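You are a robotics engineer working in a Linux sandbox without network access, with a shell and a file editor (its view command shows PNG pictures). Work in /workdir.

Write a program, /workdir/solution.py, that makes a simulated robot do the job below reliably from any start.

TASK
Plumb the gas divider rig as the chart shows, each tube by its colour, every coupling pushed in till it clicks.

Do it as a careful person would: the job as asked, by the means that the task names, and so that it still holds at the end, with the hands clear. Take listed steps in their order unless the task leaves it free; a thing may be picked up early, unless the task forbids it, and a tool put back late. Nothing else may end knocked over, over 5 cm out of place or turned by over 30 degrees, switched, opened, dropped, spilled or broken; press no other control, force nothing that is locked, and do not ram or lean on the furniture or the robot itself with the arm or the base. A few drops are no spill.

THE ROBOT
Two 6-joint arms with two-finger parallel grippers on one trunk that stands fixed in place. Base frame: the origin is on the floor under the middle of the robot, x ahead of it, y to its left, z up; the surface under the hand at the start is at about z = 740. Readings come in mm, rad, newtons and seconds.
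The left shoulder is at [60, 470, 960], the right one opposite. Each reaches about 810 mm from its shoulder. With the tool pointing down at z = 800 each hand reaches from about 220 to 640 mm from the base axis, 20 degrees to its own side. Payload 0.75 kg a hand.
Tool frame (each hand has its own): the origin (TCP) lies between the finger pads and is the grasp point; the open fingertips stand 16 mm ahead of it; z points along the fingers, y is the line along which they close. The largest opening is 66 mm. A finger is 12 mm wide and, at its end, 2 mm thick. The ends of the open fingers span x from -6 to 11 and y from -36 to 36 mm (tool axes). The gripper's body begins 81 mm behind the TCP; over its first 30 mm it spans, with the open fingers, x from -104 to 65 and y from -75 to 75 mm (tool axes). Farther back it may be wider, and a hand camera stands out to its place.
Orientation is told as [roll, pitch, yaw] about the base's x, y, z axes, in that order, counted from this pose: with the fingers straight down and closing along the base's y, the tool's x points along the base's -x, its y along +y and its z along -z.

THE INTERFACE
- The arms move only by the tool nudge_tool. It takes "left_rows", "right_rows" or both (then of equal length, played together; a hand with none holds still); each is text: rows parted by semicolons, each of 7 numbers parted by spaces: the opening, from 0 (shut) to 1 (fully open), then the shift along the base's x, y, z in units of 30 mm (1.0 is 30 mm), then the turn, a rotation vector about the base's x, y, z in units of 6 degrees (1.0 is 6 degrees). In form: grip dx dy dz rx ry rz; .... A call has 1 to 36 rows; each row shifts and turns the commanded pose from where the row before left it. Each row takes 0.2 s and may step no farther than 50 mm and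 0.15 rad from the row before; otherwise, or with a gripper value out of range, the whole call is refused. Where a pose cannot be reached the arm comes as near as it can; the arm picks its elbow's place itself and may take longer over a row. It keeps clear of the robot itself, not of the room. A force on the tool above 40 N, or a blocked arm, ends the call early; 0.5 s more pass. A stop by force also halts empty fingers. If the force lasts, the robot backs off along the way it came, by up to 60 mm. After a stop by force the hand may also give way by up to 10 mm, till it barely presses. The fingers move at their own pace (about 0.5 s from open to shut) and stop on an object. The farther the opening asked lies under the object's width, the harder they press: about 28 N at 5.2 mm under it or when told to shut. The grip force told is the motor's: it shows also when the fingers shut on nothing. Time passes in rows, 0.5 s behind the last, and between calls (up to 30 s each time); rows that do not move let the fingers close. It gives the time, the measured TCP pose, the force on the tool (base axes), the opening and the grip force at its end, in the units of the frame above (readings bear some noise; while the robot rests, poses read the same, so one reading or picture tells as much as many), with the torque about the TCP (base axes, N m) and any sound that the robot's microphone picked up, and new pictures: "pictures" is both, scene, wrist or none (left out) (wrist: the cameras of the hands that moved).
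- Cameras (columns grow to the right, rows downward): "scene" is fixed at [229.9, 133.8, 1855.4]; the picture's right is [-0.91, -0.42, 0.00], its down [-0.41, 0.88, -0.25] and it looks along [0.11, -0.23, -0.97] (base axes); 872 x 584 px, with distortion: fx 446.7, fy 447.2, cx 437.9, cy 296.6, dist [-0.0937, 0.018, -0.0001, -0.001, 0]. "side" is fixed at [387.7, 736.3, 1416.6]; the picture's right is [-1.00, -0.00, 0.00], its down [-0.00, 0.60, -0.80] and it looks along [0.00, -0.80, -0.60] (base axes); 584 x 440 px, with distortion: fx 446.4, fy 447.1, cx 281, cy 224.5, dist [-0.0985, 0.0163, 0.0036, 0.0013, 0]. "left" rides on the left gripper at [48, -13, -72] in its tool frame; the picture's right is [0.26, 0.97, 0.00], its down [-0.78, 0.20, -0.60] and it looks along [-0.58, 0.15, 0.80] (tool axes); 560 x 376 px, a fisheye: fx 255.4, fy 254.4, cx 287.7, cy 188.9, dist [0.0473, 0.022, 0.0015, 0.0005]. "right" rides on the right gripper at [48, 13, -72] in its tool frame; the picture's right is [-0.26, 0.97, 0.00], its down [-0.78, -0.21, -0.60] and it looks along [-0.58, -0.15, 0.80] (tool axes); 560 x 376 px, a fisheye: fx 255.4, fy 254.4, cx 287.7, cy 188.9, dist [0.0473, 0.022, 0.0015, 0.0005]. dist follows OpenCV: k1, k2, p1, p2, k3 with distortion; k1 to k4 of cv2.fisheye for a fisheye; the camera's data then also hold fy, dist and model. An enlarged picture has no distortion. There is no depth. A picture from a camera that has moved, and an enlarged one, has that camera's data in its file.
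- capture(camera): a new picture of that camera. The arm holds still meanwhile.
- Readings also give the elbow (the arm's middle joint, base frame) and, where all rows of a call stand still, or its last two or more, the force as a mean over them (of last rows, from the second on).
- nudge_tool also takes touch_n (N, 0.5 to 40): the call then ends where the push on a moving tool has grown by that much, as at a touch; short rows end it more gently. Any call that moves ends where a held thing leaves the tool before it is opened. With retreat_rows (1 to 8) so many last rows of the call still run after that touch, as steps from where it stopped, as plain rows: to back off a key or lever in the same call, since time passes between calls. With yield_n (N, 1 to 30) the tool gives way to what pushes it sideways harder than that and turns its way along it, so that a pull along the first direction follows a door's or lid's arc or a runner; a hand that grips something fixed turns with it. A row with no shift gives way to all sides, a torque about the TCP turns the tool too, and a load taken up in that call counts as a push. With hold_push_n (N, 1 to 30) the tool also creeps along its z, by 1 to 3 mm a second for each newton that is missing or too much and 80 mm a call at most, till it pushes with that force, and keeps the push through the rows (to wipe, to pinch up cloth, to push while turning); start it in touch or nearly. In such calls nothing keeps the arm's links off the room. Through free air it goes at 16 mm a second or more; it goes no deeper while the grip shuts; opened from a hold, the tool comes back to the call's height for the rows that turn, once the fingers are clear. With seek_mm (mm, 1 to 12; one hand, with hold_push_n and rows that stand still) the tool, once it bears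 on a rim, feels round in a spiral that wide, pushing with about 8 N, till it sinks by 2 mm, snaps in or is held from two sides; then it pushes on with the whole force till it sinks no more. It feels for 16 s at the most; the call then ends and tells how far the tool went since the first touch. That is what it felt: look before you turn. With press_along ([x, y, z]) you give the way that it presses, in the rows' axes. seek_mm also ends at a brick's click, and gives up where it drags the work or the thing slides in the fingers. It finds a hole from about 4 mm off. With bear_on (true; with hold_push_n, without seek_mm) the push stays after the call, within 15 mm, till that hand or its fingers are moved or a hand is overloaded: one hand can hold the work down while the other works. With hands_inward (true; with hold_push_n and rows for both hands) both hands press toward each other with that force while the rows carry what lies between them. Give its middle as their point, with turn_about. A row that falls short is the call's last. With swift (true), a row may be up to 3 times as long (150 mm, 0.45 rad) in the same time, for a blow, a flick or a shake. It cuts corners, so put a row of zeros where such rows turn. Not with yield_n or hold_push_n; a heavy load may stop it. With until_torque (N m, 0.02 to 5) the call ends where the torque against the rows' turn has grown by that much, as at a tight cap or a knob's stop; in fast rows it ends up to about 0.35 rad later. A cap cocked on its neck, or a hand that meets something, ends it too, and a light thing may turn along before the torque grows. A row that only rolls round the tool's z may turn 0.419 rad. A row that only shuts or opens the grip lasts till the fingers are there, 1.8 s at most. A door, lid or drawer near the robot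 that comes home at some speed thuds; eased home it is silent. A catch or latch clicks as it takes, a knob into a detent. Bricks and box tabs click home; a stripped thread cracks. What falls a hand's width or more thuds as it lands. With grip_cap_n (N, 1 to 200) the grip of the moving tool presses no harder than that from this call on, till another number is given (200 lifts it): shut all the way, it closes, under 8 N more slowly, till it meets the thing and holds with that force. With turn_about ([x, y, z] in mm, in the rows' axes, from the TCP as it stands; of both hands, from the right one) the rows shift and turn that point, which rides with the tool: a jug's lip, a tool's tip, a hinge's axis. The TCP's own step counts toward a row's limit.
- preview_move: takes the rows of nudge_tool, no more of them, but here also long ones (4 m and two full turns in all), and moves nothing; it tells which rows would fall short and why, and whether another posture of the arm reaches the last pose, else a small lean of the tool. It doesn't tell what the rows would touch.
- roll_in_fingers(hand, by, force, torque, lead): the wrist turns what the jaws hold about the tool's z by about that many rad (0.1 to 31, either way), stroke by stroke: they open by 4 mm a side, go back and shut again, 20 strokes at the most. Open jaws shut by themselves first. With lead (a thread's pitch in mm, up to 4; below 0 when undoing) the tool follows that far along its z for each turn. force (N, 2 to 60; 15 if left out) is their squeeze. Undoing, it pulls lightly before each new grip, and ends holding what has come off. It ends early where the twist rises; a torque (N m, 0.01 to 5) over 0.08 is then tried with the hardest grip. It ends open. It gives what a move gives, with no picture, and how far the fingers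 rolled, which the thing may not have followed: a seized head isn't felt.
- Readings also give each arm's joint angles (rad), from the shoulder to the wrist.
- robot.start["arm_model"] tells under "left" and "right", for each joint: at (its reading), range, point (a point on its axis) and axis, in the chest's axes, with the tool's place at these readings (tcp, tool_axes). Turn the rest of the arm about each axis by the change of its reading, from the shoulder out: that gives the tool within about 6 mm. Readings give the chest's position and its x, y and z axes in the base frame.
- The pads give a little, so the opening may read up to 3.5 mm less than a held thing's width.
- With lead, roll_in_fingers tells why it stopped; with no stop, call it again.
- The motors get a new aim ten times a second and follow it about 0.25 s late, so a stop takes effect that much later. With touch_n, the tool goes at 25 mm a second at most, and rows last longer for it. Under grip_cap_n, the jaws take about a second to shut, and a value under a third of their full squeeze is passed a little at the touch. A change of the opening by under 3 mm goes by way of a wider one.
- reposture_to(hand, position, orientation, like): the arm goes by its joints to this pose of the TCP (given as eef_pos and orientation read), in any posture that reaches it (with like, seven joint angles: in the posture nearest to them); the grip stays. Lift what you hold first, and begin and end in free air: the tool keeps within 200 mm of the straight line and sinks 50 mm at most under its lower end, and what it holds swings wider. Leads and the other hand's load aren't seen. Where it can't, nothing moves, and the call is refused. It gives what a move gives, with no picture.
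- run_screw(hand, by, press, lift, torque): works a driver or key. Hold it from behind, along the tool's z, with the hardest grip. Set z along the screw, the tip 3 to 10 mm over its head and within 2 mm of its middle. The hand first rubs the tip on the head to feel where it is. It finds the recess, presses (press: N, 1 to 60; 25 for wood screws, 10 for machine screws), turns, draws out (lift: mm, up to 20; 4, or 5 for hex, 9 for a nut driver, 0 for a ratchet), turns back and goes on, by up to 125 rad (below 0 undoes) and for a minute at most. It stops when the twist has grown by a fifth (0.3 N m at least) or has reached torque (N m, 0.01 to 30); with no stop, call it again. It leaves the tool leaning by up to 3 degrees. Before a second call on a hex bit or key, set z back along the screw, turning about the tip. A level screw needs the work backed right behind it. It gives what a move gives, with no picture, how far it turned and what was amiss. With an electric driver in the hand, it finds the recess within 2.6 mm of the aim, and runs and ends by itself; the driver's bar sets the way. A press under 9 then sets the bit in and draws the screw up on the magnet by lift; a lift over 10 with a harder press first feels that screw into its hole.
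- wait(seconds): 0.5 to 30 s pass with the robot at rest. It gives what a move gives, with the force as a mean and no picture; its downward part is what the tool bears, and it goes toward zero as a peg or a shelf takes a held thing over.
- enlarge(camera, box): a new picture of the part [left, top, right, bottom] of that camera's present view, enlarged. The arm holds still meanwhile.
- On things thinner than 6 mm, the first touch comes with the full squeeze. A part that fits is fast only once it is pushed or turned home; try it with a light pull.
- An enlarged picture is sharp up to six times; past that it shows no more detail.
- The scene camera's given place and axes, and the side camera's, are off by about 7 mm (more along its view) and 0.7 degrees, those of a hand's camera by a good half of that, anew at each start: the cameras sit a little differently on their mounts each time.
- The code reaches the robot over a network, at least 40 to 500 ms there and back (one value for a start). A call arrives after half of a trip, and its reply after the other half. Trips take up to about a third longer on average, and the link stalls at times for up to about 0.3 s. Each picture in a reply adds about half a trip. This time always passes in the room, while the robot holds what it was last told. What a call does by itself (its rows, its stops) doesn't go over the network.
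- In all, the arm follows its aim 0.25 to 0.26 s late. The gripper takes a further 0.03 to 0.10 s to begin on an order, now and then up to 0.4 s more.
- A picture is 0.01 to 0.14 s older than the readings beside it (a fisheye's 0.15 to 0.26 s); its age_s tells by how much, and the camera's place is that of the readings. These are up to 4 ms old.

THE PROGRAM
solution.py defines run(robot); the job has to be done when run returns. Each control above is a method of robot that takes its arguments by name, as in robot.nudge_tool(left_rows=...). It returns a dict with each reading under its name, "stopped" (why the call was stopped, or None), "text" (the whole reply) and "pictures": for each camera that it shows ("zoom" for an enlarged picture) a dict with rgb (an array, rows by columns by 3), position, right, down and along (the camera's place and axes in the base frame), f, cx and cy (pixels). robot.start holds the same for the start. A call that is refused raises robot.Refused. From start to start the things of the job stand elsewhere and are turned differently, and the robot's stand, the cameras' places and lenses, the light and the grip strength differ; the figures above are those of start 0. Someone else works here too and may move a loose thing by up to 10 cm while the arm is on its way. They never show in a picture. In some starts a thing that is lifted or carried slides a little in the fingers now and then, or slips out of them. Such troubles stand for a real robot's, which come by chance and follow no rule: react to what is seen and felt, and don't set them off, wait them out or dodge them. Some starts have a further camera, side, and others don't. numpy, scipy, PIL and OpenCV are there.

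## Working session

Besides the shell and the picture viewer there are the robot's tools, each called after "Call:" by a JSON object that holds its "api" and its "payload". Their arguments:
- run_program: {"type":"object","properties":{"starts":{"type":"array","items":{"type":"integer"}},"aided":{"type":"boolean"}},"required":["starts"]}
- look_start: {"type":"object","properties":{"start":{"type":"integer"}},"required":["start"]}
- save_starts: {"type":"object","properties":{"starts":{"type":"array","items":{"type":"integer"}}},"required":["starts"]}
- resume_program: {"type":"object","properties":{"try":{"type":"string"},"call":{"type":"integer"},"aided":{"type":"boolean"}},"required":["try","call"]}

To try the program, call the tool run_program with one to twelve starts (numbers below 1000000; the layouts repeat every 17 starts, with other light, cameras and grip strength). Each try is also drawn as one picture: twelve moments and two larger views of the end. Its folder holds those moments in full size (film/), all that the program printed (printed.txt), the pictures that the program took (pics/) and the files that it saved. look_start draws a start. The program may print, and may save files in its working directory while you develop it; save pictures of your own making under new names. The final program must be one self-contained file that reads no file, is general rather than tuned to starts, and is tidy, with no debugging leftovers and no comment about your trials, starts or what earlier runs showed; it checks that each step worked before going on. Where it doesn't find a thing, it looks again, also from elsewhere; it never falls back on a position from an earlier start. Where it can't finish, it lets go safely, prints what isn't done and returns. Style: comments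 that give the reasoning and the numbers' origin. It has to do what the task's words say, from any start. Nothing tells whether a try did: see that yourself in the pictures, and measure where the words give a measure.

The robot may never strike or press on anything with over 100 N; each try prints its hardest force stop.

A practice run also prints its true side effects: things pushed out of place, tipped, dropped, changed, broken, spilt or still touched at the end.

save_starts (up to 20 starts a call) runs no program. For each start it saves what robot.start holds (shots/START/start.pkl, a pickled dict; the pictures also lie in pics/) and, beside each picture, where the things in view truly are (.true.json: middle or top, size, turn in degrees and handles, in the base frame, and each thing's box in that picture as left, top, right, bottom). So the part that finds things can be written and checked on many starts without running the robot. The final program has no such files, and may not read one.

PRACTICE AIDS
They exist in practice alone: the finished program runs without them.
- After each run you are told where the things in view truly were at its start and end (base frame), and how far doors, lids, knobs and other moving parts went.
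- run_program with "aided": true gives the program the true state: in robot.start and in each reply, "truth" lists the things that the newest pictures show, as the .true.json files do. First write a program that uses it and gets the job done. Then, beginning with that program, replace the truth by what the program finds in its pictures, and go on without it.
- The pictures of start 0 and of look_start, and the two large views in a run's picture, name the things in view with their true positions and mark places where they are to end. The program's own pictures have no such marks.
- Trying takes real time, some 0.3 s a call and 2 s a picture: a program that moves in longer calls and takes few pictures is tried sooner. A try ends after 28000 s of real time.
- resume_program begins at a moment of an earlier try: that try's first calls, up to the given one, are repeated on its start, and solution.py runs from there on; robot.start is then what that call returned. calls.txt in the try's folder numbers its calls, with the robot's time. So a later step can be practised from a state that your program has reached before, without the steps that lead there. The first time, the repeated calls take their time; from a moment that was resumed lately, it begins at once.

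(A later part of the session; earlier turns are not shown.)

```bash
cd /workdir && cat src/e_bench.py
```

```text
# ---------------------------------------------------------------------------------------------------------------
# The map of the bench

LEAST_MATCH = 300           # see best_match: a coupling scores over 400, a tangle of tubes under 280


class Coupling:
    """x: see lying_pose; port: the one that it sits in or is meant for."""

    def __init__(self, colour, x, port=None):
        self.colour, self.x, self.port = colour, x, port
        self.pose = lying_pose(x)
        self.middle = self.pose[0]

    def spine(self):
        """Points along its axis, each with the radius there."""
        return np.array([[*to_world(self.pose, X * s), radius] for low, high, radius in (COLLAR, BODY, STEM)
                         for s in np.arange(low + 2, high, 3)])

    def short_of(self, port):
        """How far it is from being home in a port."""
        return np.linalg.norm(PORTS[port] - to_world(self.pose, X * BODY[1]))


def seated(port):
    return Coupling(COLOUR_OF[port], np.r_[PORTS[port] - X * BODY[1], 0, 0], port)


def silhouettes(view, couplings):
    """True on the pixels that show these couplings, with 2.5 mm round them for blur and error."""
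    image = np.zeros(view.seen.shape, np.uint8)
    for spine in (coupling.spine() for coupling in couplings):
        middles, radii = view.project(spine[:, :3]), (spine[:, 3] + 2.5) * view.scale(spine[:, :3])
        for column, row, radius in np.c_[middles, radii].round().astype(int).tolist():
            cv2.circle(image, (column, row), radius, 1, -1)
    return image > 0


def in_front(points):
    """Whether points lie over the strip of bench before the rig."""
    return (points[..., 0] < -3) & (points[..., 0] > -380) & (abs(points[..., 1] - PORTS[:, 1].mean()) < 650)


def tube_mask(view, colour):
    return (view.verdict(colour) > 0).astype(np.uint8)


def near_views(views, point, count=3, least=0.3):
    """The views that show the surroundings of a point most fully and from nearest."""
    around = point + grid([-24, 0, 24], [-12, 0, 12], [0])
    worth = [sample(view.seen, view.project(around), 0).mean() ** 2 * view.scale(point) for view in views]
    return [views[i] for i in np.argsort(worth)[::-1][:count] if worth[i] > least]


def thick_spots(views, colour):
    """Places at which all views show this colour much thicker than a tube, the surest first.

    Each comes as two points on one line of sight: that on the bench, and that on which the views agree best.
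    """
    depths = [cv2.distanceTransform(cv2.morphologyEx(tube_mask(view, colour), cv2.MORPH_CLOSE, np.ones((3, 3))),
                                    cv2.DIST_L2, 5) for view in views]
    heights = np.arange(LYING, 52, 2.0)
    spots = []
    for view, depth in zip(views, depths):
        pixels = np.argwhere(depth > 2)[:, ::-1]
        core = np.zeros(depth.shape, np.uint8)
        core[depth > 2] = depth[depth > 2] > 4.3 * view.scale(view.at_height(pixels, LYING)) + 0.5
        for pixel in cv2.connectedComponentsWithStats(core)[3][1:]:
            points = view.at_height(pixel, heights[:, None])
            thickness, weight = np.zeros(len(points)), np.full(len(points), 0.3)
            for other, other_depth in zip(views, depths):
                at, scale = other.project(points), other.scale(points)
                counts = abs(sample(other.verdict(colour), at, 0)) * scale ** 2
                thickness += counts * np.minimum(sample(other_depth, at, 0) / scale, BODY[2])
                weight += counts
            sureness = np.where(in_front(points), thickness / weight - 0.01 * heights, 0)
            if sureness.max() > 3:
                spots.append((sureness.max(), points[[0, sureness.argmax()]]))
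    return [points for _, points in sorted(spots, key=lambda spot: -spot[0])]


def match_spot(views, colour, spot):
    """The coupling that best explains a thick spot, as (parameters, agreement)."""
    lying = spot[2] < LYING + 5
    steps = [2.5, 2.5, 0, 7 * DEG, 0] if lying else [2.5, 2.5, 2.5, 7 * DEG, 9 * DEG]
    around = np.array([0, -6, 6])       # a half hidden coupling has its spot off its middle
    trials = grid(spot[0] + around, spot[1] + around, spot[2:], np.arange(-180, 180, 20) * DEG,
                  [0] if lying else np.array([0, -30, 30]) * DEG)
    x = best_match(views[:2], colour, lying_pose, trials, 2.5)[0]
    # Only collar, tube and stem tell the ends apart, so both ways round get their full fit.
    either_way = x, np.r_[x[:3], wrap(x[3] + np.pi), -x[4]]
    return max((refine_match(views, colour, lying_pose, y, steps) for y in either_way), key=lambda match: match[1])


def seems_empty(views, port):
    """Whether the views show this port without its coupling home in it."""
    home = seated(port)
    near = near_views(views, home.middle, 2, 0.8)
    if not near:
        return False
    x, score = refine_match(near, home.colour, lying_pose, home.x, [3, 1.5, 0, 0, 0])
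    print('      seat', home.colour, port, (x - home.x)[:2].round(1), round(score), len(near))  #D
    return score < LEAST_MATCH or home.x[0] - x[0] > 5


def find_couplings(views, colour, known):
    """The couplings of a colour that the views show besides the known ones; there are two in all."""
    if len(known) == 2:
        return []
    views = [view.without(silhouettes(view, known)) for view in views] if known else views
    found, tried = [], [coupling.middle for coupling in known]
    for on_bench, spot in thick_spots(views, colour):
        near = near_views(views, spot)
        if near and len(tried) < 6 and all(np.linalg.norm(spot - other) > 13 for other in tried):
            tried.append(spot)
            match = match_spot(near, colour, on_bench)
            if spot[2] > LYING + 5:
                # A single view hardly tells the height, so a raised coupling has to fit clearly better.
                raised = match_spot(near, colour, spot)
                match = raised if raised[1] > 1.2 * match[1] or not in_front(match[0]) else match
            found.append(match)
            print('      spot', colour, spot.round(1), found[-1][0][:3].round(1), (found[-1][0][3:] / DEG).round(), round(found[-1][1]), len(near))  #D
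    best = list(known)
    for x, score in sorted(found, key=lambda match: -match[1]):
        # Two couplings don't overlap, even where one lies right behind the other.
        gaps = [np.linalg.norm(other.spine()[:, :3] - x[:3], axis=1).min() for other in best]
        if score > LEAST_MATCH and in_front(x) and min(gaps, default=np.inf) > 10:
            best.append(Coupling(colour, x))
    return best[len(known):2]


def trace_tube(views, colour, couplings):
    """Points along a tube: those on one view's lines of sight to it that no other view shows to be empty."""
    verdicts, lines = [], []
    for view in views:
        own = tube_mask(view, colour)
        depth = cv2.GaussianBlur(cv2.distanceTransform(own, cv2.DIST_L2, 5), (0, 0), 0.8)
        # A patch that doesn't reach beyond the couplings is a speck on one of them, or its brass stem.
        count, patches = cv2.connectedComponents(own)
        true = np.bincount(patches[(own > 0) & ~silhouettes(view, couplings)], minlength=count)[patches] >= 6
        true &= ~silhouettes(view, [coupling for coupling in couplings if coupling.colour == colour])
        pixels = np.argwhere(true & (depth > cv2.dilate(depth, np.ones((3, 3))) - 0.25))[::2, ::-1]
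        verdicts.append(cv2.dilate(view.verdict(colour).astype(np.float32), np.ones((3, 3))))
        lines.append(view.at_height(pixels, np.arange(TUBE_RADIUS, 60, 2.0)[:, None, None]))
    points = np.concatenate(lines, 1)
    points = points[:, in_front(points).any(0)]
    # Views that show a point with less than 0.6 pixels to the mm lose a tube in their blur and have no vote.
    votes = np.array([sample(verdict, view.project(points), 0) * (view.scale(points) > 0.6)
                      for view, verdict in zip(views, verdicts)])
    support = np.where(in_front(points) & (votes.min(0) > -0.5), (votes > 0.5).sum(0), 0)
    # Of the heights along one line of sight that most views agree with, take the mean; the bench, if it is among them.
    best = (support == support.max(0)) & (support >= 2)
    best[0] |= (support[0] == 1) & ~best.any(0)
    best[1:] &= ~best[0]
    keep = best.any(0)
    return (points * best[..., None]).sum(0)[keep] / best.sum(0)[keep, None]


class BenchMap:
    """The couplings and tubes that some views of the bench show."""

    def __init__(self, views, plugged):
        self.views = views  #D
        self.plugged = plugged
        self.couplings = [seated(port) for port in plugged]
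        self.loose = []
        for colour, ports in CHART.items():
            ends = find_couplings(views, colour, self.of(colour))
            # An end that sticks in one of its ports stays there.  Else the least sum of squared ways along the row
            # takes the left end to the left port, so that the tube doesn't cross itself.
            pairings = (list(zip(ends, free)) for free in itertools.permutations(set(ports) - plugged))
            for end, port in min(pairings, key=lambda pairs: sum(
                    (end.middle[1] - PORTS[port, 1]) ** 2 - 1e6 * (end.short_of(port) < HOME) for end, port in pairs)):
                end.port = port
            self.loose += ends
        self.couplings += self.loose
        self.tubes = {colour: trace_tube(views, colour, self.couplings) for colour in CHART}

    def of(self, colour):
        return [coupling for coupling in self.couplings if coupling.colour == colour]

    def partner(self, coupling):
        return next((other for other in self.of(coupling.colour) if other is not coupling), None)

    def others(self, coupling):
        """What else lies about, as two arrays of x, y, z and radius: the tubes, and the other couplings."""
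        own = self.tubes[coupling.colour]
        local = to_local(coupling.pose, own)
        # Right beside a coupling, its own colour is its own blur.
        tubes = [own[(abs(local[:, 1]) > 12) | (abs(local[:, 0]) > 40)]]
        tubes += [points for colour, points in self.tubes.items() if colour != coupling.colour]
        spines = [other.spine() for other in self.couplings if other is not coupling]
        return np.insert(np.vstack(tubes), 3, TUBE_RADIUS, axis=1), np.vstack(spines + [np.zeros((0, 4))])


def side_room(coupling, shift, things):
    """The free width to the left and right of a coupling's axis where the fingers, which lean back, come down."""
    local = to_local((coupling.middle, heading(coupling.x[3])), things[:, :3])
    beside = (local[:, 0] > shift - 11 - 0.8 * local[:, 2].clip(0)) & (local[:, 0] < shift + 10)
    # The second nearest point counts, as a single one may be a stray.
    return np.array([np.sort(np.r_[(abs(local[:, 1]) - things[:, 3])[beside & (side * local[:, 1] > 0)], 50, 50])[1]
                     for side in (1, -1)])


def tube_curve(one, other):
    """Roughly how a tube lies between couplings at two poses: the cubic of its length that leaves both straight."""
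    t = np.linspace(0, 1, 50)[:, None]
    weights = np.hstack([(1 - t) ** 3, 3 * t * (1 - t) ** 2, 3 * t * t * (1 - t), t ** 3])
    for handle in range(20, 340, 10):
        ends = np.outer([COLLAR[0], COLLAR[0] - handle], X)
        curve = weights @ np.vstack([to_world(one, ends), to_world(other, ends[::-1])])
        if np.linalg.norm(np.diff(curve, axis=0), axis=1).sum() > TUBE_LENGTH:
            break
    return curve


def possible_knots(bench):
    """Tubes that lie close together but belong so far apart that, hooked into each other, they would end up taut.

    Each pair comes as the right end of the tube that belongs on the left, the left end of the other, and points
    round the stretch where they may cross.
    """
    for one, other in itertools.permutations(bench.loose, 2):
        facing = (one.port, other.port) == (CHART[one.colour][1], CHART[other.colour][0])
        if facing and PORTS[one.port, 1] - PORTS[other.port, 1] > 150 and bench.partner(one) and bench.partner(other):
            curves = [tube_curve(end.pose, bench.partner(end).pose) for end in (one, other)]
            close = np.vstack([a[cKDTree(b).query(a)[0] < 75] for a, b in (curves, curves[::-1])])
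            if len(close):
                yield one, other, close


def crossings(view, upper, lower):
    """Where one colour's tube lies over another's: there the lower one shows in two pieces, parted by the upper."""
    scale = view.scale(view.at_height(view.lens.size / 2, 0))
    pieces = [contour[:, 0] for contour in cv2.findContours(tube_mask(view, lower), cv2.RETR_EXTERNAL,
                                                            cv2.CHAIN_APPROX_NONE)[0]
              if cv2.contourArea(contour) > 20 * scale ** 2]
    places = []
    for one, other in itertools.combinations(pieces, 2):
        gaps, nearest = cKDTree(one).query(other)
        bridge = np.linspace(other[gaps.argmin()], one[nearest[gaps.argmin()]], 21)
        if gaps.min() < 30 * scale and sample(tube_mask(view, upper), bridge).mean() > 0.35:
            places.append(view.at_height(bridge[10], TUBE_RADIUS))
    return places
```

```bash
cd /workdir && cat src/f_plan.py src/h_job.py
```

```text
# ---------------------------------------------------------------------------------------------------------------
# Planning

# How the fingers come down round a coupling: how crowded it is there (0 to 3), the pads' shift along its axis, the
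# distances of the left and right fingertip from that axis, and their height over the bench.
Jaws = namedtuple('Jaws', 'crowding shift sides height')
WIDE_JAWS = Jaws(0.0, -2, np.full(2, PICK_OPENING / 2), -1.0)
COVERED = 2.0               # the crowding from which a tube touches or covers the coupling
# One pick and carry.  held: see held_pose; twist: how far the closing jaws turn the coupling on the bench; goal: the
# coupling's pose at the end, in the port or, if port is None, on the bench.
Move = namedtuple('Move', 'cost hand held twist goal port')
LEEWAY = 4.5                # how much of clearance()'s margins may be used up once the port is measured from close by


def choose_jaws(bench, coupling):
    things = np.vstack(bench.others(coupling))
    options = []
    for shift in (-2, -7):              # behind the middle, so that the fingers stay off the panel
        room = side_room(coupling, shift, things)
        crowding = np.interp(room.min(), [4, 7, 12, 18], [3, 1.2, 0.4, 0]) - 0.02 * (shift + 2)
        # Each fingertip aims at the middle of its gap.  Where there is no gap, it stays above the tube.
        sides = ((room + BODY[2] - 2) / 2).clip(BODY[2] + 1.5, PICK_OPENING / 2)
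        options.append(Jaws(crowding, shift, sides, -1.0 if room.min() > 11 else 3.0))
    return min(options, key=lambda jaws: jaws.crowding)


def holding(tilt, shift, skew=0.0):
    """The parameters (see held_pose) of a coupling whose axis runs through the pads' middle."""
    return np.r_[PAD - shift * hand_axes(skew, tilt)[0], tilt, skew]


def tool_at(pose, held, twist=0.0):
    """The tool's pose when the coupling that it holds has this pose."""
    return compose((pose[0], rotation(Z * twist) @ pose[1]), invert(held_pose(held)))


def posture_cost(hand, pose, limit, leeway=0.0):
    strain = hand.strain(hand.inverse(pose))
    return 2 * strain ** 2 if strain < limit and clearance(pose) >= -leeway else np.inf


def pick_cost(hand, pose, held, jaws, limit):
    """The cost of the best posture for a pick, and its twist.  Twisting needs room on both sides."""
    twists = (0, -10, 10, -20, 20) if jaws.sides.min() >= PICK_OPENING / 2 else (0,)
    return min((posture_cost(hand, tool_at(pose, held, twist * DEG), limit) + (twist / 30) ** 2, twist * DEG)
               for twist in twists)


def cheapest(moves):
    return min((move for move in moves if np.isfinite(move.cost)), key=lambda move: move.cost, default=None)


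def port_move(hand, held, port, limit, leeway=0.0):
    """The best way to stand at a port with a coupling held so, or None.

    A stretched arm reads 30 N of mere friction, near its force stop; rolling the hand toward the shoulder bends it.
    """
    goals = {roll: (PORTS[port] - X * BODY[1], heading(0, 0, -hand.side * roll * DEG)) for roll in range(-20, 26, 5)}
    return cheapest(Move(posture_cost(hand, tool_at(goal, held), limit, leeway) + abs(roll) / 250, hand, held, 0.0,
                         goal, port) for roll, goal in goals.items() if roll >= 0 or leeway)


def port_moves(hands, port, shift, limit):
    """The moves to a port for each hand and tilt.

    A coupling may turn by 8 degrees in the pads as they shut, so a tilt that would still do then is preferred.
    """
    moves = []
    for hand, tilt in itertools.product(hands, range(20, 46, 5)):
        move = port_move(hand, holding(tilt * DEG, shift), port, limit)
        if move:
            tight = clearance(tool_at(move.goal, holding((tilt - 8) * DEG, shift))) < -LEEWAY
            moves.append(move._replace(cost=move.cost + abs(tilt - 30) / 200 + 0.4 * tight))
    return moves


def direct_move(moves, pose, jaws, limit):
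    """The best of these moves for a coupling that lies at this pose, or None."""
    picks = [pick_cost(move.hand, pose, move.held, jaws, limit) for move in moves]
    return cheapest(move._replace(cost=move.cost + cost, twist=twist) for move, (cost, twist) in zip(moves, picks))


def in_the_way(bench, coupling):
    """The other loose couplings that this one's tube would come to lie over if it were plugged in now."""
    goal, partner = seated(coupling.port).pose, bench.partner(coupling)
    lane = to_world(goal, np.outer(np.arange(-80, 15, 8), X))
    curve = np.vstack([lane, tube_curve(goal, partner.pose)]) if partner else lane
    return [other for other in bench.loose if other is not coupling
            and np.linalg.norm(((lane if other is partner else curve) - other.middle)[:, :2], axis=1).min() < 22]


def overtakes(bench, coupling, y):
    """How many loose ends a coupling would pass on its way to y that later have to pass back over its tube.

    Two such passes hook two tubes into each other, or twist one round itself.
    """
    sides = np.sign([other.port - coupling.port for other in bench.loose])      # 1 where it belongs on the left
    places = np.array([other.middle[1] for other in bench.loose])
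    return ((sides * (coupling.middle[1] - places) > 0) & (sides * np.subtract.outer(y, places) < 10)).sum(-1)


def parking_move(hands, bench, coupling, limit, past=None):
    """A move to the nearest free place on the bench from where a hand can take the coupling to its port, or None.

    With past, the place lies on the far side of that other coupling.
    """
    jaws, partner = choose_jaws(bench, coupling), bench.partner(coupling)
    onward = port_moves(hands, coupling.port, -2, limit)
    # A coupling that points at the robot may be taken the wrong way round, and is then turned by the wrist.
    ways = [Move(abs(tilt - 15) / 200 + skew, hand, holding(tilt * DEG, jaws.shift, skew), 0.0, None, None)
            for hand, tilt, skew in itertools.product(hands, (0, 15, 30, 45), (0, np.pi))]
    picks = list(filter(None, (direct_move([way], coupling.pose, jaws, limit) for way in ways)))
    spots = grid(np.arange(-190, -69, 20), np.arange(PORTS[-1, 1] - 60, 70, 10), [LYING],
                 np.arange(-60, 61, 20) * DEG, [0])
    if past:
        spots = spots[beyond(coupling, past, spots[:, 1])]
    # In the way are the other tubes and couplings, and the lanes before the other empty ports.
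    things = [points for colour, points in bench.tubes.items() if colour != coupling.colour]
    things += [other.spine()[:, :3] for other in bench.couplings if other is not coupling]
    things.append(grid(np.arange(-100, 0, 10), np.delete(PORTS[:, 1], [coupling.port, *bench.plugged]), [0]))
    room = cKDTree(np.vstack(things)[:, :2]).query(spots[:, :2], 2)[0][:, 1]
    costs = (np.linalg.norm(spots[:, :3] - coupling.middle, axis=1) / 100 + (36 - room).clip(0) / 6
             + 3 * overtakes(bench, coupling, spots[:, 1]))
    # Once it is let go, its tube springs and turns a coupling away from the other end, by 35 degrees at 220 mm.
    settled = spots.copy()
    if partner:
        settled[:, 3] = np.arctan2(spots[:, 1] - partner.middle[1], 0.8 * TUBE_LENGTH)
        slack = max(0.7 * TUBE_LENGTH, span(coupling.colour))
        costs += (np.linalg.norm(spots[:, :3] - partner.middle, axis=1) - slack).clip(0) / 20
    costs += abs(spots[:, 3] - settled[:, 3] / 2)
    if past:
        # It has to get past the other's tube, not just its coupling, and so lie no farther ahead.
        costs += (spots[:, 0] - past.middle[0]).clip(0) / 100
    for k in np.argsort(costs) if picks else []:
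        goal = lying_pose(spots[k])
        move = cheapest(pick._replace(cost=pick.cost + posture_cost(pick.hand, tool_at(goal, pick.held), limit),
                                      goal=goal) for pick in picks)
        if move and all(direct_move(onward, lying_pose(x), WIDE_JAWS, limit) for x in (spots[k], settled[k])):
            return move
    return None


def beyond(coupling, other, y):
    """Whether y lies on the far side of another coupling, with room for a finger between the two."""
    return np.sign(other.middle[1] - coupling.middle[1]) * (y - other.middle[1]) > 28


def span(colour):
    return np.ptp(PORTS[list(CHART[colour]), 1])


def plugging_move(hands, bench, coupling, limit):
    jaws = choose_jaws(bench, coupling)
    moves = port_moves(hands, coupling.port, jaws.shift, min(limit, 1))
    if coupling.short_of(coupling.port) < HOME:
        return cheapest(moves)
    return direct_move(moves, coupling.pose, jaws, min(limit + 0.2, 1))     # a pick takes less force than a push


def order_cost(bench, coupling):
    """How much speaks against plugging this coupling in before the others."""
    cost = (choose_jaws(bench, coupling).crowding + 2 * len(in_the_way(bench, coupling))
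            + 4 * overtakes(bench, coupling, PORTS[coupling.port, 1]))
    partner, (left, right) = bench.partner(coupling), CHART[coupling.colour]
    if partner in bench.loose:
        # The first end should not drag the second.
        return cost + np.interp(abs(PORTS[coupling.port, 1] - partner.middle[1]) / TUBE_LENGTH, [0.6, 1], [0, 2])
    # A tube that spans far runs nearly taut across the ports in between, so those come first.
    bars = span(coupling.colour) > 0.6 * TUBE_LENGTH and set(range(left + 1, right)) - bench.plugged
    return cost + (20 if bars else -0.5)


def candidates(hands, bench, knots, tries, limit):
    """Pairs of a coupling and a move (or None), the most wanted first.

    A knot is a pair of couplings; it comes undone if the first is lifted over the second.
    """
    # Each time that parking a coupling hasn't helped, its next move may strain the arm more.
    moves = {end: plugging_move(hands, bench, end, limit + 0.15 * tries['parked', end.port]) for end in bench.loose}
    costs = {end: (move.cost if move else 1.2) + order_cost(bench, end) + 0.7 * tries['failed', end.port]
             for end, move in moves.items()}
    for upper, lower in knots:
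        homeward = (lower.middle[1] - upper.middle[1]) * (lower.port - upper.port) > 0
        if homeward and bench.partner(upper) in bench.loose:
            costs[bench.partner(upper)] -= 50       # the tube's other end goes first, which makes room
        elif moves[upper] and beyond(upper, lower, PORTS[upper.port, 1]):
            costs[upper] -= 50
        else:
            yield upper, parking_move(hands, bench, upper, limit, lower)
    for end in sorted(costs, key=costs.get)[:5]:  #D
        print('   option %.2f' % costs[end], end.colour, end.middle.round(), end.port, moves[end] and (moves[end].hand.name, round(moves[end].cost, 2)), choose_jaws(bench, end).crowding.round(2), [b.colour for b in in_the_way(bench, end)])  #D
    for end in sorted(costs, key=costs.get):
        # What lies in the way is put aside first, and a covered coupling is drawn out; each only once.
        for other in in_the_way(bench, end) + [end] * int(choose_jaws(bench, end).crowding > COVERED):
            if not (tries['parked', other.port] or tries['failed', other.port] or other in sum(knots, ())):
                yield other, parking_move(hands, bench, other, limit)
        yield end, moves[end] or parking_move(hands, bench, end, limit)


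def plan(hands, bench, knots, tries):
    """The coupling to move next, and the move."""
    for limit in (0.55, 1.0):
        for coupling, move in candidates(hands, bench, knots, tries, limit):
            if move:
                return coupling, move
    raise Setback('no loose coupling is in sight and in reach')


# ---------------------------------------------------------------------------------------------------------------
# The job

class Job:
    # The spots that the hands look down on, and from what height: 130 mm apart and staggered, so that each place
    # shows in two or three views from different sides.  The second row is for when a coupling isn't found.
    STATIONS = [((-65, -175)[k % 2], 60 - 130 * k, (160, 185)[k % 2]) for k in range(8)]
    SECOND_ROW = [((-100, -260)[k % 2], 190 - 130 * k, 200) for k in range(10)]
    MOST_STEPS, MOST_SETBACKS = 45, 14

    def __init__(self, robot):
        self.robot = robot
        self.hands = [Hand(robot, name) for name in ('left', 'right')]
        self.unsurveyed = {hand: View(hand, robot.start['pictures'][hand.name]) for hand in self.hands}
        self.active = self.hands[0]
        self.views = {}                 # by station, as long as nothing near it has been moved
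        self.plugged = set()            # ports
        self.apart = set()              # pairs of colours whose tubes were seen not to be hooked
        self.tries = Counter()

    def use(self, hand):
        self.hands[hand is self.hands[0]].stand_aside()
        self.active = hand
        return hand

    def calibrate(self):
        for hand, first_view in list(self.unsurveyed.items()):
            Survey(self.use(hand)).run(first_view)
            del self.unsurveyed[hand]
            self.look([station for station in self.STATIONS if self.hand_for(station) is hand])
            import pickle; pickle.dump({h.name: (h.offsets, h.mount, h.shoulder) for h in self.hands}, open('cal.pkl', 'wb'))  #D

    def hand_for(self, spot):
        """The hand on whose side of the robot a spot lies."""
        left, right = self.hands
        return left if spot[1] > left.shoulder[0][1] - left.told_shoulder[1] else right

    def look(self, stations):
        """Takes the views that are missing from these stations."""
        for hand in sorted(self.hands, key=lambda hand: hand is not self.active):
            own = sorted((s for s in stations if s not in self.views and self.hand_for(s) is hand), key=lambda s: s[1])
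            if own and hand.pose[0][1] > (own[0][1] + own[-1][1]) / 2:
                own.reverse()
            for station in own:
                pose = hand.overlook(station[:2], station[2])
                if pose:
                    self.views[station] = self.use(hand).look_from(pose)

    def forget(self, places):
        """Gives up what the views show of the stretch of bench over which a tube is about to move."""
        low, high = min(places), max(places)
        self.views = {station: view.without(view.strip(low - 100, high + 100)) for station, view in self.views.items()
                      if not low - 200 < station[1] < high + 200}

    def map_bench(self):
        """Maps the bench.  If something is amiss, it looks again everywhere, and then from other places too."""
        for attempt in range(3):
            if attempt == 1:
                self.views.clear()
            self.look(self.STATIONS + self.SECOND_ROW * (attempt == 2))
            views = list(self.views.values())
            doubtful = {port for port in self.plugged if seems_empty(views, port)}
            bench = BenchMap(views, self.plugged - doubtful)
            if len(bench.couplings) == len(PORTS) and (attempt or not doubtful):
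                break
        # The click stands unless both ends of the tube are seen elsewhere.
        for port in doubtful:
            if sum(end.short_of(port) > 7 for end in bench.of(COLOUR_OF[port])) == 2:
                print('The %s coupling has come out of %s.' % (COLOUR_OF[port], PORT_NAMES[port]))
                self.plugged.remove(port)
        if bench.plugged != self.plugged:
            bench = BenchMap(views, set(self.plugged))
        import off; cv2.imwrite('map%03d.png' % self.robot.n, off.drawmap(bench, 1.0))  #D
        return bench

    def knots(self, bench):
        """Looks from high up where tubes may be hooked, and gives for each knot the upper and the lower tube's end."""
        for one, other, close in possible_knots(bench):
            pair, swapped = (one.colour, other.colour), one.middle[1] < other.middle[1]
            hand = self.hand_for(close.mean(0))
            pose = hand.overlook((close.min(0) + close.max(0))[:2] / 2, 290)
            if not pose or self.tries[pair] > 5 or (pair in self.apart and not swapped):
                continue
            self.tries[pair] += 1
            self.use(hand).travel(pose, rest=2)
            view = hand.zoom(np.vstack([close + margin for margin in grid([-25, 25], [-40, 40], [0])]))
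            ends = one, other
            # Each crossing as its distance from the two ends, and which of them belongs to the upper tube.
            found = sorted((np.linalg.norm(place - (one.middle + other.middle) / 2), k) for k in (0, 1)
                           for place in crossings(view, ends[k].colour, ends[1 - k].colour))
            print('KNOT', self.robot.n, pair, swapped, [(round(d), pair[k]) for d, k in found]); import off; cv2.imwrite('knot%03d.png' % self.robot.n, off.show(view))  #D
            uppers = [k for _, k in found]
            if len(set(uppers)) == 2 or (swapped and uppers):
                self.apart.discard(pair)
                yield ends[uppers[0]], ends[1 - uppers[0]]
            else:
                self.apart.add(pair)

    def step(self, bench):
        """Moves one coupling: into its port, or to a better place on the bench."""
        coupling, move = plan(self.hands, bench, list(self.knots(bench)), self.tries)
        jaws, hand, port = choose_jaws(bench, coupling), self.use(move.hand), coupling.port
        print('STEP', self.robot.n, coupling.colour, coupling.middle.round(), round(coupling.x[3] / DEG), '->', port, 'park %s %d' % (move.goal[0].round(), round(np.arctan2(move.goal[1][1, 0], move.goal[1][0, 0]) / DEG)) if move.port is None else '', move.hand.name, (move.held[3:] / DEG).round(), round(move.twist / DEG), round(move.cost, 2), jaws.shift, jaws.sides.round(1), jaws.height, flush=True)  #D
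        self.forget([move.goal[0][1]] + [end.middle[1] for end in bench.of(coupling.colour)])
        try:
            if move.port is not None and coupling.short_of(port) < HOME:
                regrip(hand, coupling, move)
            else:
                pick(hand, coupling, move, jaws)
            if move.port is None:
                park(hand, move, jaws.crowding > COVERED)
                self.tries['parked', port] += 1
            else:
                Insertion(move).run()
                self.plugged.add(port)
                print('The %s tube has clicked into %s.' % (coupling.colour, PORT_NAMES[port]))
                let_go(hand)
        except Setback:
            self.tries['failed', port] += 1
            raise

    def run(self):
        for _ in range(self.MOST_STEPS):
            try:
                self.calibrate()
                if len(self.plugged) == len(PORTS):
                    self.views.clear()          # the last look takes in every port afresh
                bench = self.map_bench()
                if len(self.plugged) == len(PORTS):
                    break
                self.step(bench)
            except Setback as setback:
                print('Setback:', setback)
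                self.views.clear()
                persist(free_hand, self.active)
                self.tries['setbacks'] += 1
                if self.tries['setbacks'] == self.MOST_SETBACKS:
                    break
        for hand in sorted(self.hands, key=lambda hand: hand is not self.active):
            persist(Hand.stand_aside, hand)
        for port in set(COLOUR_OF) - self.plugged:
            print('Not done: the %s tube is not latched in %s.' % (COLOUR_OF[port], PORT_NAMES[port]))
        if len(self.plugged) == len(PORTS):
            print('The rig is plumbed as the chart shows.')


def persist(action, hand):
    """Gives a move that gets a hand clear up to three tries."""
    for _ in range(3):
        try:
            return action(hand)
        except Setback as setback:
            print('While getting clear,', setback)


def run(robot):
    import sys; sys.path.insert(0, '/workdir'); from dev import Log; out = sys.stdout; sys.stdout = open('dbg.txt', 'w', buffering=1); np.set_printoptions(suppress=True, linewidth=250, legacy='1.25'); robot = Log(robot)  #D
    job = Job(robot)
    job.run()
    print(len(job.plugged), 'plugged; setbacks', job.tries['setbacks'], file=out)  #D
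```

```bash
cd /workdir && cat src/g_skills.py
```

```text
# ---------------------------------------------------------------------------------------------------------------
# Handling a coupling

CARRY = 66.0                # a carried coupling passes over the plugged ones, whose tops are at 47 mm
STAND_OFF = 73.0            # and this far from the panels its stem passes behind their collars
EDGE_REACHES = np.array([3, 1.5, 0.8, 0.5])


def fingertip_height(pose, opening):
    return to_world(pose, grid(FINGER[0, 1:3], [-opening / 2, opening / 2], FINGER[0, :1]))[:, 2].min()


def lower(hand, pose, heights):
    """Comes down on a pose in stages, each of which makes up for what the one before fell short."""
    for height in heights:
        hand.move(shifted(pose, Z * height), pace=15)
    for _ in range(3):
        hand.move(pose, pace=8, touching=True)
        miss = hand.pose[0] - pose[0]
        if np.linalg.norm(miss[:2]) < 3.5 and miss[2] < 1.8:
            return


def pick(hand, coupling, move, jaws):
    """Checks from close by where the coupling lies, and shuts the fingers on its body."""
    def grasp_pose(x):
        pose = lying_pose(x)
        tool = tool_at(shifted(pose, pose[1][:, 1] * (jaws.sides[0] - jaws.sides[1]) / 2), move.held, move.twist)
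        rise = jaws.height - fingertip_height(tool, jaws.sides.sum())
        return shifted(tool, Z * (rise if x[2] < LYING + 6 else max(rise, -2)))

    hand.grip = jaws.sides.sum() / FULL_OPENING
    tool = grasp_pose(coupling.x)
    hand.travel(shifted(tool, 15 * tool[1][:, 0] * [1, 1, 0] + Z * (CARRY - LYING)), rest=2)
    view = hand.zoom(coupling.middle + grid([-42, 42], [-42, 42], [0]))
    x, score = refine_match([view], coupling.colour, lying_pose, coupling.x, [3, 3, 0, 6 * DEG, 0])
    if score < LEAST_MATCH:
        raise Setback('the %s coupling no longer lies where it was seen' % coupling.colour)
    x, found = fit_outline(coupling_outline(view, lying_pose, view.seen), view.tint(HUES[coupling.colour]), x,
                           np.array([5, 5, 2, 8 * DEG, 3 * DEG]), view.scale(x[:3]) * EDGE_REACHES, 0.04)
    print('  lying', x[:3].round(1), (x[3:] / DEG).round(1), 'moved', (x - coupling.x)[:3].round(1), round(score), found.mean().round(2))  #D
    if found.mean() < 0.4:
        raise Setback("the %s coupling's outline isn't clear" % coupling.colour)
    lower(hand, grasp_pose(x), (20,))
    shut(hand, coupling.colour)


def regrip(hand, coupling, move):
    """Takes hold of a coupling that sticks in its port short of home."""
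    tool = tool_at(shifted(move.goal, X * min(0, coupling.middle[0] - move.goal[0][0])), move.held)
    hand.grip = PICK_OPENING / FULL_OPENING
    hand.travel(shifted(tool, 40 * Z - 20 * X))
    lower(hand, tool, (15,))
    shut(hand, coupling.colour)


def shut(hand, colour):
    opening = hand.opening
    hand.set_grip(0)
    width = hand.opening
    print('  closed', width)  #D
    # The body is 14.6 mm thick and the pads give by 1 to 3.5 mm; more means that a tube is caught too.
    if not 2 * BODY[2] - 3.5 < width < 2 * BODY[2]:
        hand.set_grip(opening)
        raise Setback('the fingers shut to %.1f mm on the %s coupling' % (width, colour))


def carry(hand, held, pose):
    """Draws the held coupling back from the panels, raises it and takes it to a pose."""
    middle = to_world(hand.pose, held[:3])
    back, up = X * min(0, -STAND_OFF - middle[0]), Z * max(5, to_world(pose, held[:3])[2] - middle[2])
    via = [shifted(hand.pose, 0.7 * back + 0.3 * up * (middle[2] < 20)), shifted(hand.pose, back + up)]
    # The arm follows late and cuts corners: the pose that is given twice lets it get up before it sets off.
    hand.travel(pose, via + via[-1:], rest=0)


def let_go(hand, opening=PICK_OPENING):
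    """Opens the fingers and draws them up and back, along themselves and then straight up."""
    hand.relax()
    hand.set_grip(max(opening, hand.opening))
    pose = hand.pose
    away = Z * 10 - 20 * pose[1][:, 2]
    hand.move(shifted(pose, away), shifted(pose, 1.5 * away + Z * max(10, 40 - pose[0][2])), pace=20, rest=0)


def park(hand, move, covered):
    """Lays the held coupling down at the move's goal.  A covered one stays low, to slip out from under the tube."""
    pose = tool_at(move.goal, move.held)
    height = LYING + 10 if covered and np.linalg.norm(pose[0] - hand.pose[0]) < 60 else CARRY
    carry(hand, move.held, shifted(pose, Z * (height - LYING)))
    lower(hand, pose, (10,))
    let_go(hand, 24)


class Insertion:
    """Aims the held coupling at its port and pushes it in till it clicks."""

    def __init__(self, move):
        self.hand, self.held, self.port = move.hand, move.held, move.port
        self.colour, self.mouth, self.axes = COLOUR_OF[move.port], PORTS[move.port], move.goal[1]

    def at(self, depth):
        """The tool's pose when the stem's tip is this deep in the port."""
        return tool_at((self.mouth + X * (depth - STEM[1]), self.axes), self.held)

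    @property
    def tip(self):
        """Where the stem's tip is, from the port's mouth."""
        return to_world(compose(self.hand.pose, held_pose(self.held)), X * STEM[1]) - self.mouth

    @property
    def inside(self):
        return self.tip[0] > 3 and np.linalg.norm(self.tip[1:]) < RING_RADIUS

    def sight(self):
        """Measures in one enlarged picture how the coupling sits in the fingers and where the port is."""
        hand = self.hand
        around = to_world(compose(hand.pose, held_pose(self.held)), grid([-26, 28], [-11, 11], [-11, 11]))
        view = hand.zoom(np.vstack([around, self.mouth + grid([0], [-19, 19], [-19, 19])]))

        def pose_of(x):
            return compose(view.tool, held_pose(x))

        start, score = refine_match([view], self.colour, pose_of, self.held, [3, 0, 3, 8 * DEG, 0])
        outline = coupling_outline(view, pose_of, view.beyond_fingers([-hand.side]))
        fits = [fit_outline(outline, view.tint(HUES[self.colour]), x, np.array([4, 0.4, 3, 8 * DEG, 1.5 * DEG]),
                            view.scale(pose_of(x)[0]) * EDGE_REACHES, 0.04, x * [1, 0, 1, 1, 0])
                for x in (self.held, start)]
        held, found = max(fits, key=lambda fit: fit[1].mean())
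        print('  held', [(f[0][:3].round(1), (f[0][3:] / DEG).round(1), f[1].mean().round(2)) for f in fits], start[:3].round(1), round(start[3] / DEG), round(score))  #D
        if found.mean() < 0.4:
            raise Setback("the %s coupling doesn't show properly in the fingers" % self.colour)
        self.held = held
        parts = [(COLLAR[0], BODY[1] + 0.5, BODY[2] + 0.2), (STEM[0], STEM[1] + 0.5, STEM[2] + 0.5)]
        mouth, count = fit_port(view, PORTS[self.port],
                                lambda pixels: part_in_sight(view, pose_of(held), pixels, parts) >= 0)
        print('  port', (mouth - PORTS[self.port]).round(1), count)  #D
        # Where too little of the port shows, the survey's place for it stands: that is good to about a millimetre.
        if count >= 15:
            self.mouth = mouth

    def aim(self):
        """Comes up to the port, looking and correcting on the way."""
        hand = self.hand
        for gap in (24, 13):
            hand.move(self.at(-gap), pace=15, rest=2)
            self.sight()
            if np.isinf(posture_cost(hand, self.at(HOME), 1.1, LEEWAY)):
                move = port_move(hand, self.held, self.port, 1.1, LEEWAY)
                if not move:
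                    raise Setback('the %s coupling has slid too far in the fingers' % self.colour)
                self.axes = move.goal[1]
                hand.move(self.at(-gap), pace=15)
        for gap in (6, 4, 3):
            hand.move(self.at(-gap), pace=8)
            print('  tip', self.tip.round(1))  #D
            if np.linalg.norm(self.tip[1:]) < 1.8:
                break

    def enter(self):
        """Slides the stem in as far as it goes freely: 7 mm."""
        self.hand.move(self.at(7), pace=4, touching=True)
        print('  enter', self.tip.round(1))  #D
        if self.inside:
            self.mouth = self.mouth + self.tip * [0, 0.5, 0.5]      # the bore has guided the stem

    def force(self, forces):
        """Pushes, or pulls, ever harder, till the coupling clicks or is outside the port."""
        try:
            if not self.inside:
                self.enter()
            for force in forces:
                self.hand.press(self.at(self.tip[0]), X * force)
                if self.hand.clicked or not self.inside:
                    break
        except Setback as setback:
            print('At %s, %s' % (PORT_NAMES[self.port], setback))
        self.hand.relax()

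    def run(self):
        hand = self.hand
        if not self.inside:
            carry(hand, self.held, shifted(self.at(STEM[1] - STAND_OFF), Z * (CARRY - self.mouth[2])))
        hand.clicked = False
        for attempt in range(4):
            # A coupling that is half in may have slid back in the fingers, or sit cocked.
            self.sight() if self.inside else self.aim()
            # Seal and latch take 16 to 26 N, and more if the tube pulls sideways.
            self.force((10, 16, 21, 26, 31, 36, 42))
            if not hand.clicked and self.inside and attempt % 2:
                self.force((-12, -17, -21))         # a latched coupling bears that: it begins to give at 26 N
            if hand.clicked:
                print('  home', self.tip.round(1))  #D
                return
        raise Setback("the %s coupling doesn't click in %s" % (self.colour, PORT_NAMES[self.port]))


def free_hand(hand):
    """After a setback: lays down what the hand still holds, unless that sticks in a port, and draws the hand up."""
    pads = to_world(hand.pose, PAD)
    if hand.grip == 0 and hand.opening > TUBE_RADIUS and np.linalg.norm(PORTS - pads, axis=1).min() > STEM[1] - 3:
        pose = shifted(hand.pose, X * min(0, -STAND_OFF - pads[0]))
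        drop = Z * (2 - fingertip_height(pose, hand.opening))
        pose = max((shifted(pose, -X * back) for back in (0, 20, 40, 60)),
                   key=lambda pose: min(0, clearance(shifted(pose, drop))))
        try:
            hand.move(pose, pace=10)
            lower(hand, shifted(pose, drop), (12,))
        except Setback as setback:
            print('While laying down,', setback)
    if hand.pose[0][2] < CARRY + 30:
        let_go(hand, 24)
```

```bash
cd /workdir && cat ed.py off.py t10.py tail_dev.py dev.py sum.sh sh.sh; ls runs; ls
```

```text
def edit(f,*pairs):
    p='/workdir/src/'+f;s=open(p).read()
    for a,b in zip(pairs[::2],pairs[1::2]):
        if isinstance(a,tuple):
            i=s.index(a[0]);j=s.index(a[1],i) if a[1] else len(s);s=s[:i]+b+s[j:]
        else:
            assert s.count(a)==1,(f,a,s.count(a));s=s.replace(a,b)
    open(p,'w').write(s)
# offline helpers: rebuild Views of a logged run
import core, glob, json, pickle, cv2, numpy as np, sys
from core import *
from dev import load
from mont import mont
np.set_printoptions(suppress=True,linewidth=200,precision=2)
def loadpic(f):
    d=json.load(open(f[:-4]+'.json')); d['rgb']=cv2.imread(f)[:,:,::-1].copy(); return d
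def pics(run):
    lg=load(run);P=[(f,json.load(open(f[:-4]+'.json'))) for f in sorted(glob.glob(run+'/pics/*.png'),key=lambda f:int(f.split('/')[-1].split('_')[0]))];out=[];last=lg[0][3]
    for n,name,kw,r in lg:
        if 'left_eef_pos' in r:last=r
        for c,p in r['pictures'].items():
            for i,(f,j) in enumerate(P):
                if f.endswith(c+'.png') and np.allclose(j['position'],p['position'],atol=.01) and abs(j['f']-p['f'])<.01:
                    out.append((n,kw.get('camera',c),last,f));P.pop(i);break
    st=dict(lg[0][3]);st['pictures']={c:loadpic(f) for n,c,_,f in out if n==0}
    return st,lg,out
def mkview(arms,p):
    n,c,r,f=p;arms[c].read(r);v=View(arms[c],loadpic(f));v.n=n;v.file=f;return v
def show(v): return np.clip(v.rgb[:,:,::-1]*110/v.level,0,255).astype(np.uint8).copy()
def dots(im,px,col=(255,0,255),r=1):
    for p in px: cv2.circle(im,tuple(int(round(a)) for a in np.clip(p,-1e4,1e4)),r,col,-1)
class Fake:
    def __init__(s,st): s.start=st
def hands_of(run,st,cal=True):
    H={h:Hand(Fake(st),h) for h in('left','right')};rig=None
    if cal:
        c=pickle.load(open(run+'/cal.pkl','rb'))
        for h in H:H[h].offsets,H[h].mount,H[h].shoulder=c[h];H[h].knows_rig=True
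    else:
        for h in H:H[h].mount=fit_mount(View(H[h],st['pictures'][h]))[0]
    return H
def truths(lg,upto=1e9):
    T={}
    for l in lg:
        if l[0]>upto:break
        for t in l[3].get('truth',[]):
            if 'coupling' in t['name']:
                a=np.radians(t['yaw']+90);T[(t['name'].split()[0],tuple(t['centre']))]=(np.array(t['centre'])-7*np.array([np.cos(a),np.sin(a),0]),a)
    return T

BGR={'red':(0,0,255),'yellow':(0,200,230),'green':(0,170,0),'blue':(255,80,0),'purple':(200,0,160)}
def drawmap(b,k=1.5):
    im=np.full((int(340*k),int(1100*k),3),255,np.uint8);px=lambda p:np.c_[(170-p[:,1])*k,(10-p[:,0])*k]
    dots(im,px(PORTS),(0,0,0),5)
    for c,t in b.tubes.items():
        for p,z in zip(px(t),t[:,2]):dots(im,[p],BGR[c],1 if z<8 else 2 if z<20 else 3)
    for c in b.couplings:
        sp=c.spine()
        for p,r in zip(px(sp),sp[:,3]):cv2.circle(im,tuple(p.round().astype(int)),int(r*k),BGR[c.colour],1)
    return im
from off import *
import time
ims=[]
for s in (1,10,11,12,13):
    run='runs/009_start%d'%s
    st,lg,P=pics(run);H=hands_of(run,st);T=truths(lg);hs=list(H.values())
    V=[mkview(H,p) for p in P if p[0]>0];V=[v for v in V if abs(v.tool[0][2]-160)<12 and abs(v.tool[0][0]+145)>22 and v.tool[1][0,2]<.2]
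    t=time.time();b=BenchMap(V,set());t1=time.time();c,m=plan(hs,b,[],Counter());print('>>',s,len(b.loose),c.colour,c.middle,c.port,m.hand.name,m.goal[0],m.port,t1-t,time.time()-t1)
    c=min(b.of('red'),key=lambda c:c.middle[1]);t=time.time();m=parking_move(hs,b,c,.55);print('>> park',m.goal[0],m.goal[1][:,0],m.held,time.time()-t)
    for one,other,close in possible_knots(b):
        print('>> knot',one.colour,other.colour,close.min(0),close.max(0),[(h.name,p and (p[0].round(),round(h.strain(h.inverse(p)),2))) for h in hs for p in [h.overlook((close.min(0)+close.max(0))[:2]/2,290)]])
        for k in ((one,other),(other,one)):
            c,m=plan(hs,b,[k],Counter());print('>>    upper',k[0].colour,':',c.colour,c.middle,c.port,m.hand.name,m.goal[0],m.port)
    if s in (11,12,10):
      for stn in Job.STATIONS+Job.SECOND_ROW:
        h=hs[0] if stn[1]>hs[0].shoulder[0][1]-hs[0].told_shoulder[1] else hs[1];p=h.overlook(stn[:2],stn[2])
        print('>>  st',stn,h.name,p and (p[0].round(),p[1][:,2].round(2),round(float(h.strain(h.inverse(p))),2),round(float(clearance(p)))))
    t=time.time();w=V[3].without(V[3].strip(-300,-100));print('>> strip',time.time()-t,w.seen.dtype,w.hsv.dtype)
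    ims.append(drawmap(b,1.))
cv2.imwrite('v/a.png',mont(ims,2,760))


import sys; sys.path.insert(0,'/workdir')
from dev import Log
import time,pickle
def setup(robot,run):
    sys.stdout=open('dbg.txt','w',buffering=1);np.set_printoptions(suppress=True,linewidth=250)
    import off
    st=off.pics('/workdir/runs/'+run)[0];H=off.hands_of('/workdir/runs/'+run,st)
    for h in H.values(): h.robot=robot;h.read(robot.start);h.grip=0. if h.opening<15 else h.opening/66
    return H
def run(robot):
    robot=Log(robot);H=setup(robot,'013_start0');h=H['right']
    p0=h.pose
    def at():return shifted(p0,X*(h.pose[0][0]-p0[0][0]))
    h.lead=np.zeros(6)
    for f in (-8,-16,0,10,16,0,-8,-12,-16,-21,0,10,16,21,26,0,-8,-12,-16,-21,-26,-31,-36):
        if f>0 and h.clicked:continue
        try:
            if f:h.press(at(),X*f)
            else:h.relax()
        except Setback as e:print(e)
import numpy as np, pickle
from scipy.spatial.transform import Rotation as Rot
R0=np.diag([-1.,1,-1])
class Log:
    """wraps robot, logs every reply (without rgb)"""
    def __init__(s,robot):
        s._r=robot; s.start=robot.start; s.Refused=robot.Refused; s.n=0
        s._f=open('log.pkl','wb'); s._put('start',{},robot.start)
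    def _put(s,name,kw,r):
        q=dict(r); q['pictures']={c:{k:v for k,v in p.items() if k!='rgb'} for c,p in r.get('pictures',{}).items()}
        pickle.dump((s.n,name,kw,q),s._f); s._f.flush()
    def __getattr__(s,name):
        f=getattr(s._r,name)
        def g(**kw):
            s.n+=1
            r=f(**kw); s._put(name,kw,r); return r
        return g
def load(run):
    out=[]
    with open(run+'/log.pkl','rb') as f:
        while True:
            try: out.append(pickle.load(f))
            except EOFError: break
    return out
def pose(r,h):
    return np.array(r[h+'_eef_pos']), Rot.from_euler('xyz',r[h+'_orientation']).as_matrix()@R0
def toolR(yaw,tilt,roll=0):
    return Rot.from_euler('z',yaw,degrees=True).as_matrix()@Rot.from_euler('x',roll,degrees=True).as_matrix()@Rot.from_euler('y',-tilt,degrees=True).as_matrix()@R0
class Arm:
    def __init__(s,robot,h):
        s.r=robot;s.h=h;s.p,s.R=pose(robot.start,h);s.g=1.
    def go(s,p,R=None,g=None,still=1,step=35,**kw):
        p=np.array(p,float); R=s.R if R is None else R
        if g is not None:s.g=g
        d=p-s.p; w=Rot.from_matrix(R@s.R.T).as_rotvec()
        n=int(max(1,np.ceil(np.linalg.norm(d)/step),np.ceil(np.linalg.norm(w)/.12)))
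        row=lambda d,w:' '.join('%.5f'%x for x in [s.g,*(d/30),*(np.degrees(w)/6)])
        rows=[row(d/n,w/n)]*n+[row(d*0,w*0)]*still
        r=s.r.nudge_tool(**{s.h+'_rows':';'.join(rows)},**kw)
        s.p,s.R=p,R
        mp,mR=pose(r,s.h)
        print(s.r.n,s.h,'cmd',p.round(1),'err',(mp-p).round(1),np.degrees(Rot.from_matrix(mR@R.T).as_rotvec()).round(2),'F',r[s.h+'_ft_force'],'op',r[s.h+'_opening'],r['stopped'],'t',r['time'])
        s.last=r
        return r
J6=[0,1,3,4,5,6]
def rotm(w):
    a=np.linalg.norm(w)
    if a<1e-12: return np.eye(3)
    k=np.asarray(w)/a;K=np.array([[0,-k[2],k[1]],[k[2],0,-k[0]],[-k[1],k[0],0]])
    return np.eye(3)+np.sin(a)*K+(1-np.cos(a))*K@K
def rotv(R): return Rot.from_matrix(R).as_rotvec()
class Kin:
    def __init__(s,start,h):
        m=start['arm_model'][h]; c=np.array(start['chest position']);A=np.array(start['chest axes']).T
        s.at=np.array(m['at'])[J6]; s.pt=np.array(m['point'])[J6]@A.T+c; s.ax=np.array(m['axis'])[J6]@A.T
        s.ax/=np.linalg.norm(s.ax,axis=1)[:,None]
        s.tcp=A@np.array(m['tcp'])+c; s.R=Rot.from_matrix(A@np.array(m['tool_axes']).T).as_matrix(); s.rng=np.array(m['range'])[J6]
    def fk(s,q,jac=False):
        R=np.eye(3);t=np.zeros(3);P=[];W=[]
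        for i in range(6):
            P.append(R@s.pt[i]+t);W.append(R@s.ax[i])
            Q=rotm(s.ax[i]*(q[i]-s.at[i])); t=t+R@(s.pt[i]-Q@s.pt[i]); R=R@Q
        p=R@s.tcp+t
        if jac:
            W=np.array(W);return p,R@s.R,np.vstack([np.cross(W,p-np.array(P)).T,W.T])
        return p,R@s.R
    def ik(s,p,R,q):
        q=np.array(q,float)
        for i in range(30):
            a,B,J=s.fk(q,True); e=np.r_[p-a,rotv(R@B.T)]
            d=np.linalg.solve(J,e); q+=d*min(1,.3/max(1e-9,abs(d).max()))
            if abs(d).max()<1e-7:break
        return q
BAND=np.array([3,15,8,2,5,2])*1e-3
class Arm2:
    def __init__(s,robot,h,off,start=None):
        s.r=robot;s.h=h;s.K=Kin(start or robot.start,h);s.off=np.radians(off);s.g=1.;s.slack=np.zeros(6);s.read(robot.start)
    def read(s,r):
        s.last=r;s.rp,s.rR=pose(r,s.h);s.q=s.K.ik(s.rp,s.rR,np.array(r[s.h+'_joint angles'])[J6]);s.p,s.R=s.K.fk(s.q+s.off)
    def row(s,d,w): return ' '.join('%.5f'%x for x in [s.g,*(np.array(d)/30),*(np.degrees(w)/6)])
    def raw(s,rows,**kw):
        r=s.r.nudge_tool(**{s.h+'_rows':';'.join(rows)},**kw);s.read(r)
        extra=[k+': '+str(v) for k,v in r.items() if not k.startswith(('left','right','chest')) and k not in('stopped','text','time','pictures','truth')]
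        print(s.r.n,s.h,'at',s.p.round(1),'F',r[s.h+'_ft_force'],'op',r[s.h+'_opening'],r[s.h+'_grasp_force'],r['stopped'],'t',r['time'],extra,flush=True)
        return r
    def go(s,p,R,g=None,still=1,step=30,n=1,tol=.5,**kw):
        if g is not None:s.g=g
        for i in range(n):
            qt=s.K.ik(np.array(p,float),R,s.q+s.off)-s.off;dq=qt-s.q
            want=np.where(abs(dq)>6e-4,BAND*np.sign(dq),s.slack);dc=dq+.8*(want-s.slack)
            a,B=s.K.fk(s.q+dc);d=a-s.rp;w=rotv(B@s.rR.T)
            m=int(max(1,np.ceil(np.linalg.norm(d)/step),np.ceil(np.linalg.norm(w)/.12)));q0=s.q
            r=s.raw([s.row(d/m,w/m)]*m+[s.row(d*0,w*0)]*still,**kw)
            mv=s.q-q0;s.slack=np.where(abs(mv)>3e-3,BAND*np.sign(mv),np.clip(s.slack+dc-mv,-BAND,BAND))
            print('     err',(s.p-p).round(1),np.degrees(rotv(s.R@R.T)).round(1))
            if np.linalg.norm(s.p-p)<tol or r['stopped']:break
        return r
def zoomat(robot,P,cam,X,w):
    d=np.array(X)-P['position'];u=P['cx']+P['f']*(d@P['right'])/(d@P['along']);v=P['cy']+P['f']*(d@P['down'])/(d@P['along']);w=P['f']*w/(d@P['along'])
    return robot.enlarge(camera=cam,box=[int(u-w),int(v-w),int(u+w),int(v+w)])
#!/bin/sh
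# one line per step
/workdir/sh.sh "$1/dbg.txt" | awk '
/^STEP/{printf "\n%s |",$0;next}
/^ lying/{printf " L%s/%s",$(NF-1),$NF;next}
/^ closed/{printf " c%s",$2;next}
/^ enter/{printf " e%s %s %s",$2,$3,$4;next}
/ press /{printf " p%d",$3;next}
/^ home/{printf " HOME%s",$2;next}
/^KNOT/{printf "\n   %s",$0}
/^(At |Setback|While|The .* out of|Not|NOT)/{printf "\n   !! %s",$0}
END{print ""}'
#!/bin/sh
# compact view of a debug log
sed 's/band \[[^]]*\]//; s/np.float64//g; s/array//g; s/  */ /g; s/\[ /[/g; s/stopped in row \([0-9]*\) ([a-z]* hand): the force on the tool passed its limit at/FSTOP/; s/(the readings are.*measured one//' "$@"
002_start1
003_start15
004_start1
005_start15
005_start9
006_start10
006_start3
006_start4
006_start8
007_start15
008_start1
008_start10
008_start12
008_start9
009_start1
009_start10
009_start11
009_start12
009_start13
010_start0
011_start0
012_start0
012_start11
013_start0
013_start11
014_start0
015_start25
015_start26
015_start28
015_start29
015_start30
015_start35
__pycache__
an1.py
an2.py
an3.py
an4.py
an5.py
an6.py
build.sh
core.py
dev.py
e1.py
e2.py
e3.py
e4.py
ed.py
mont.py
off.py
pics
runs
sh.sh
shots
solution.py
src
src_v1
start0
sum.sh
t1.py
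t10.py
t11.py
t12.py
t13.py
t14.py
t15.py
t2.py
t3.py
t4.py
t5.py
t6.py
t7.py
t8.py
t9.py
tail_dev.py
v
vis.py
```

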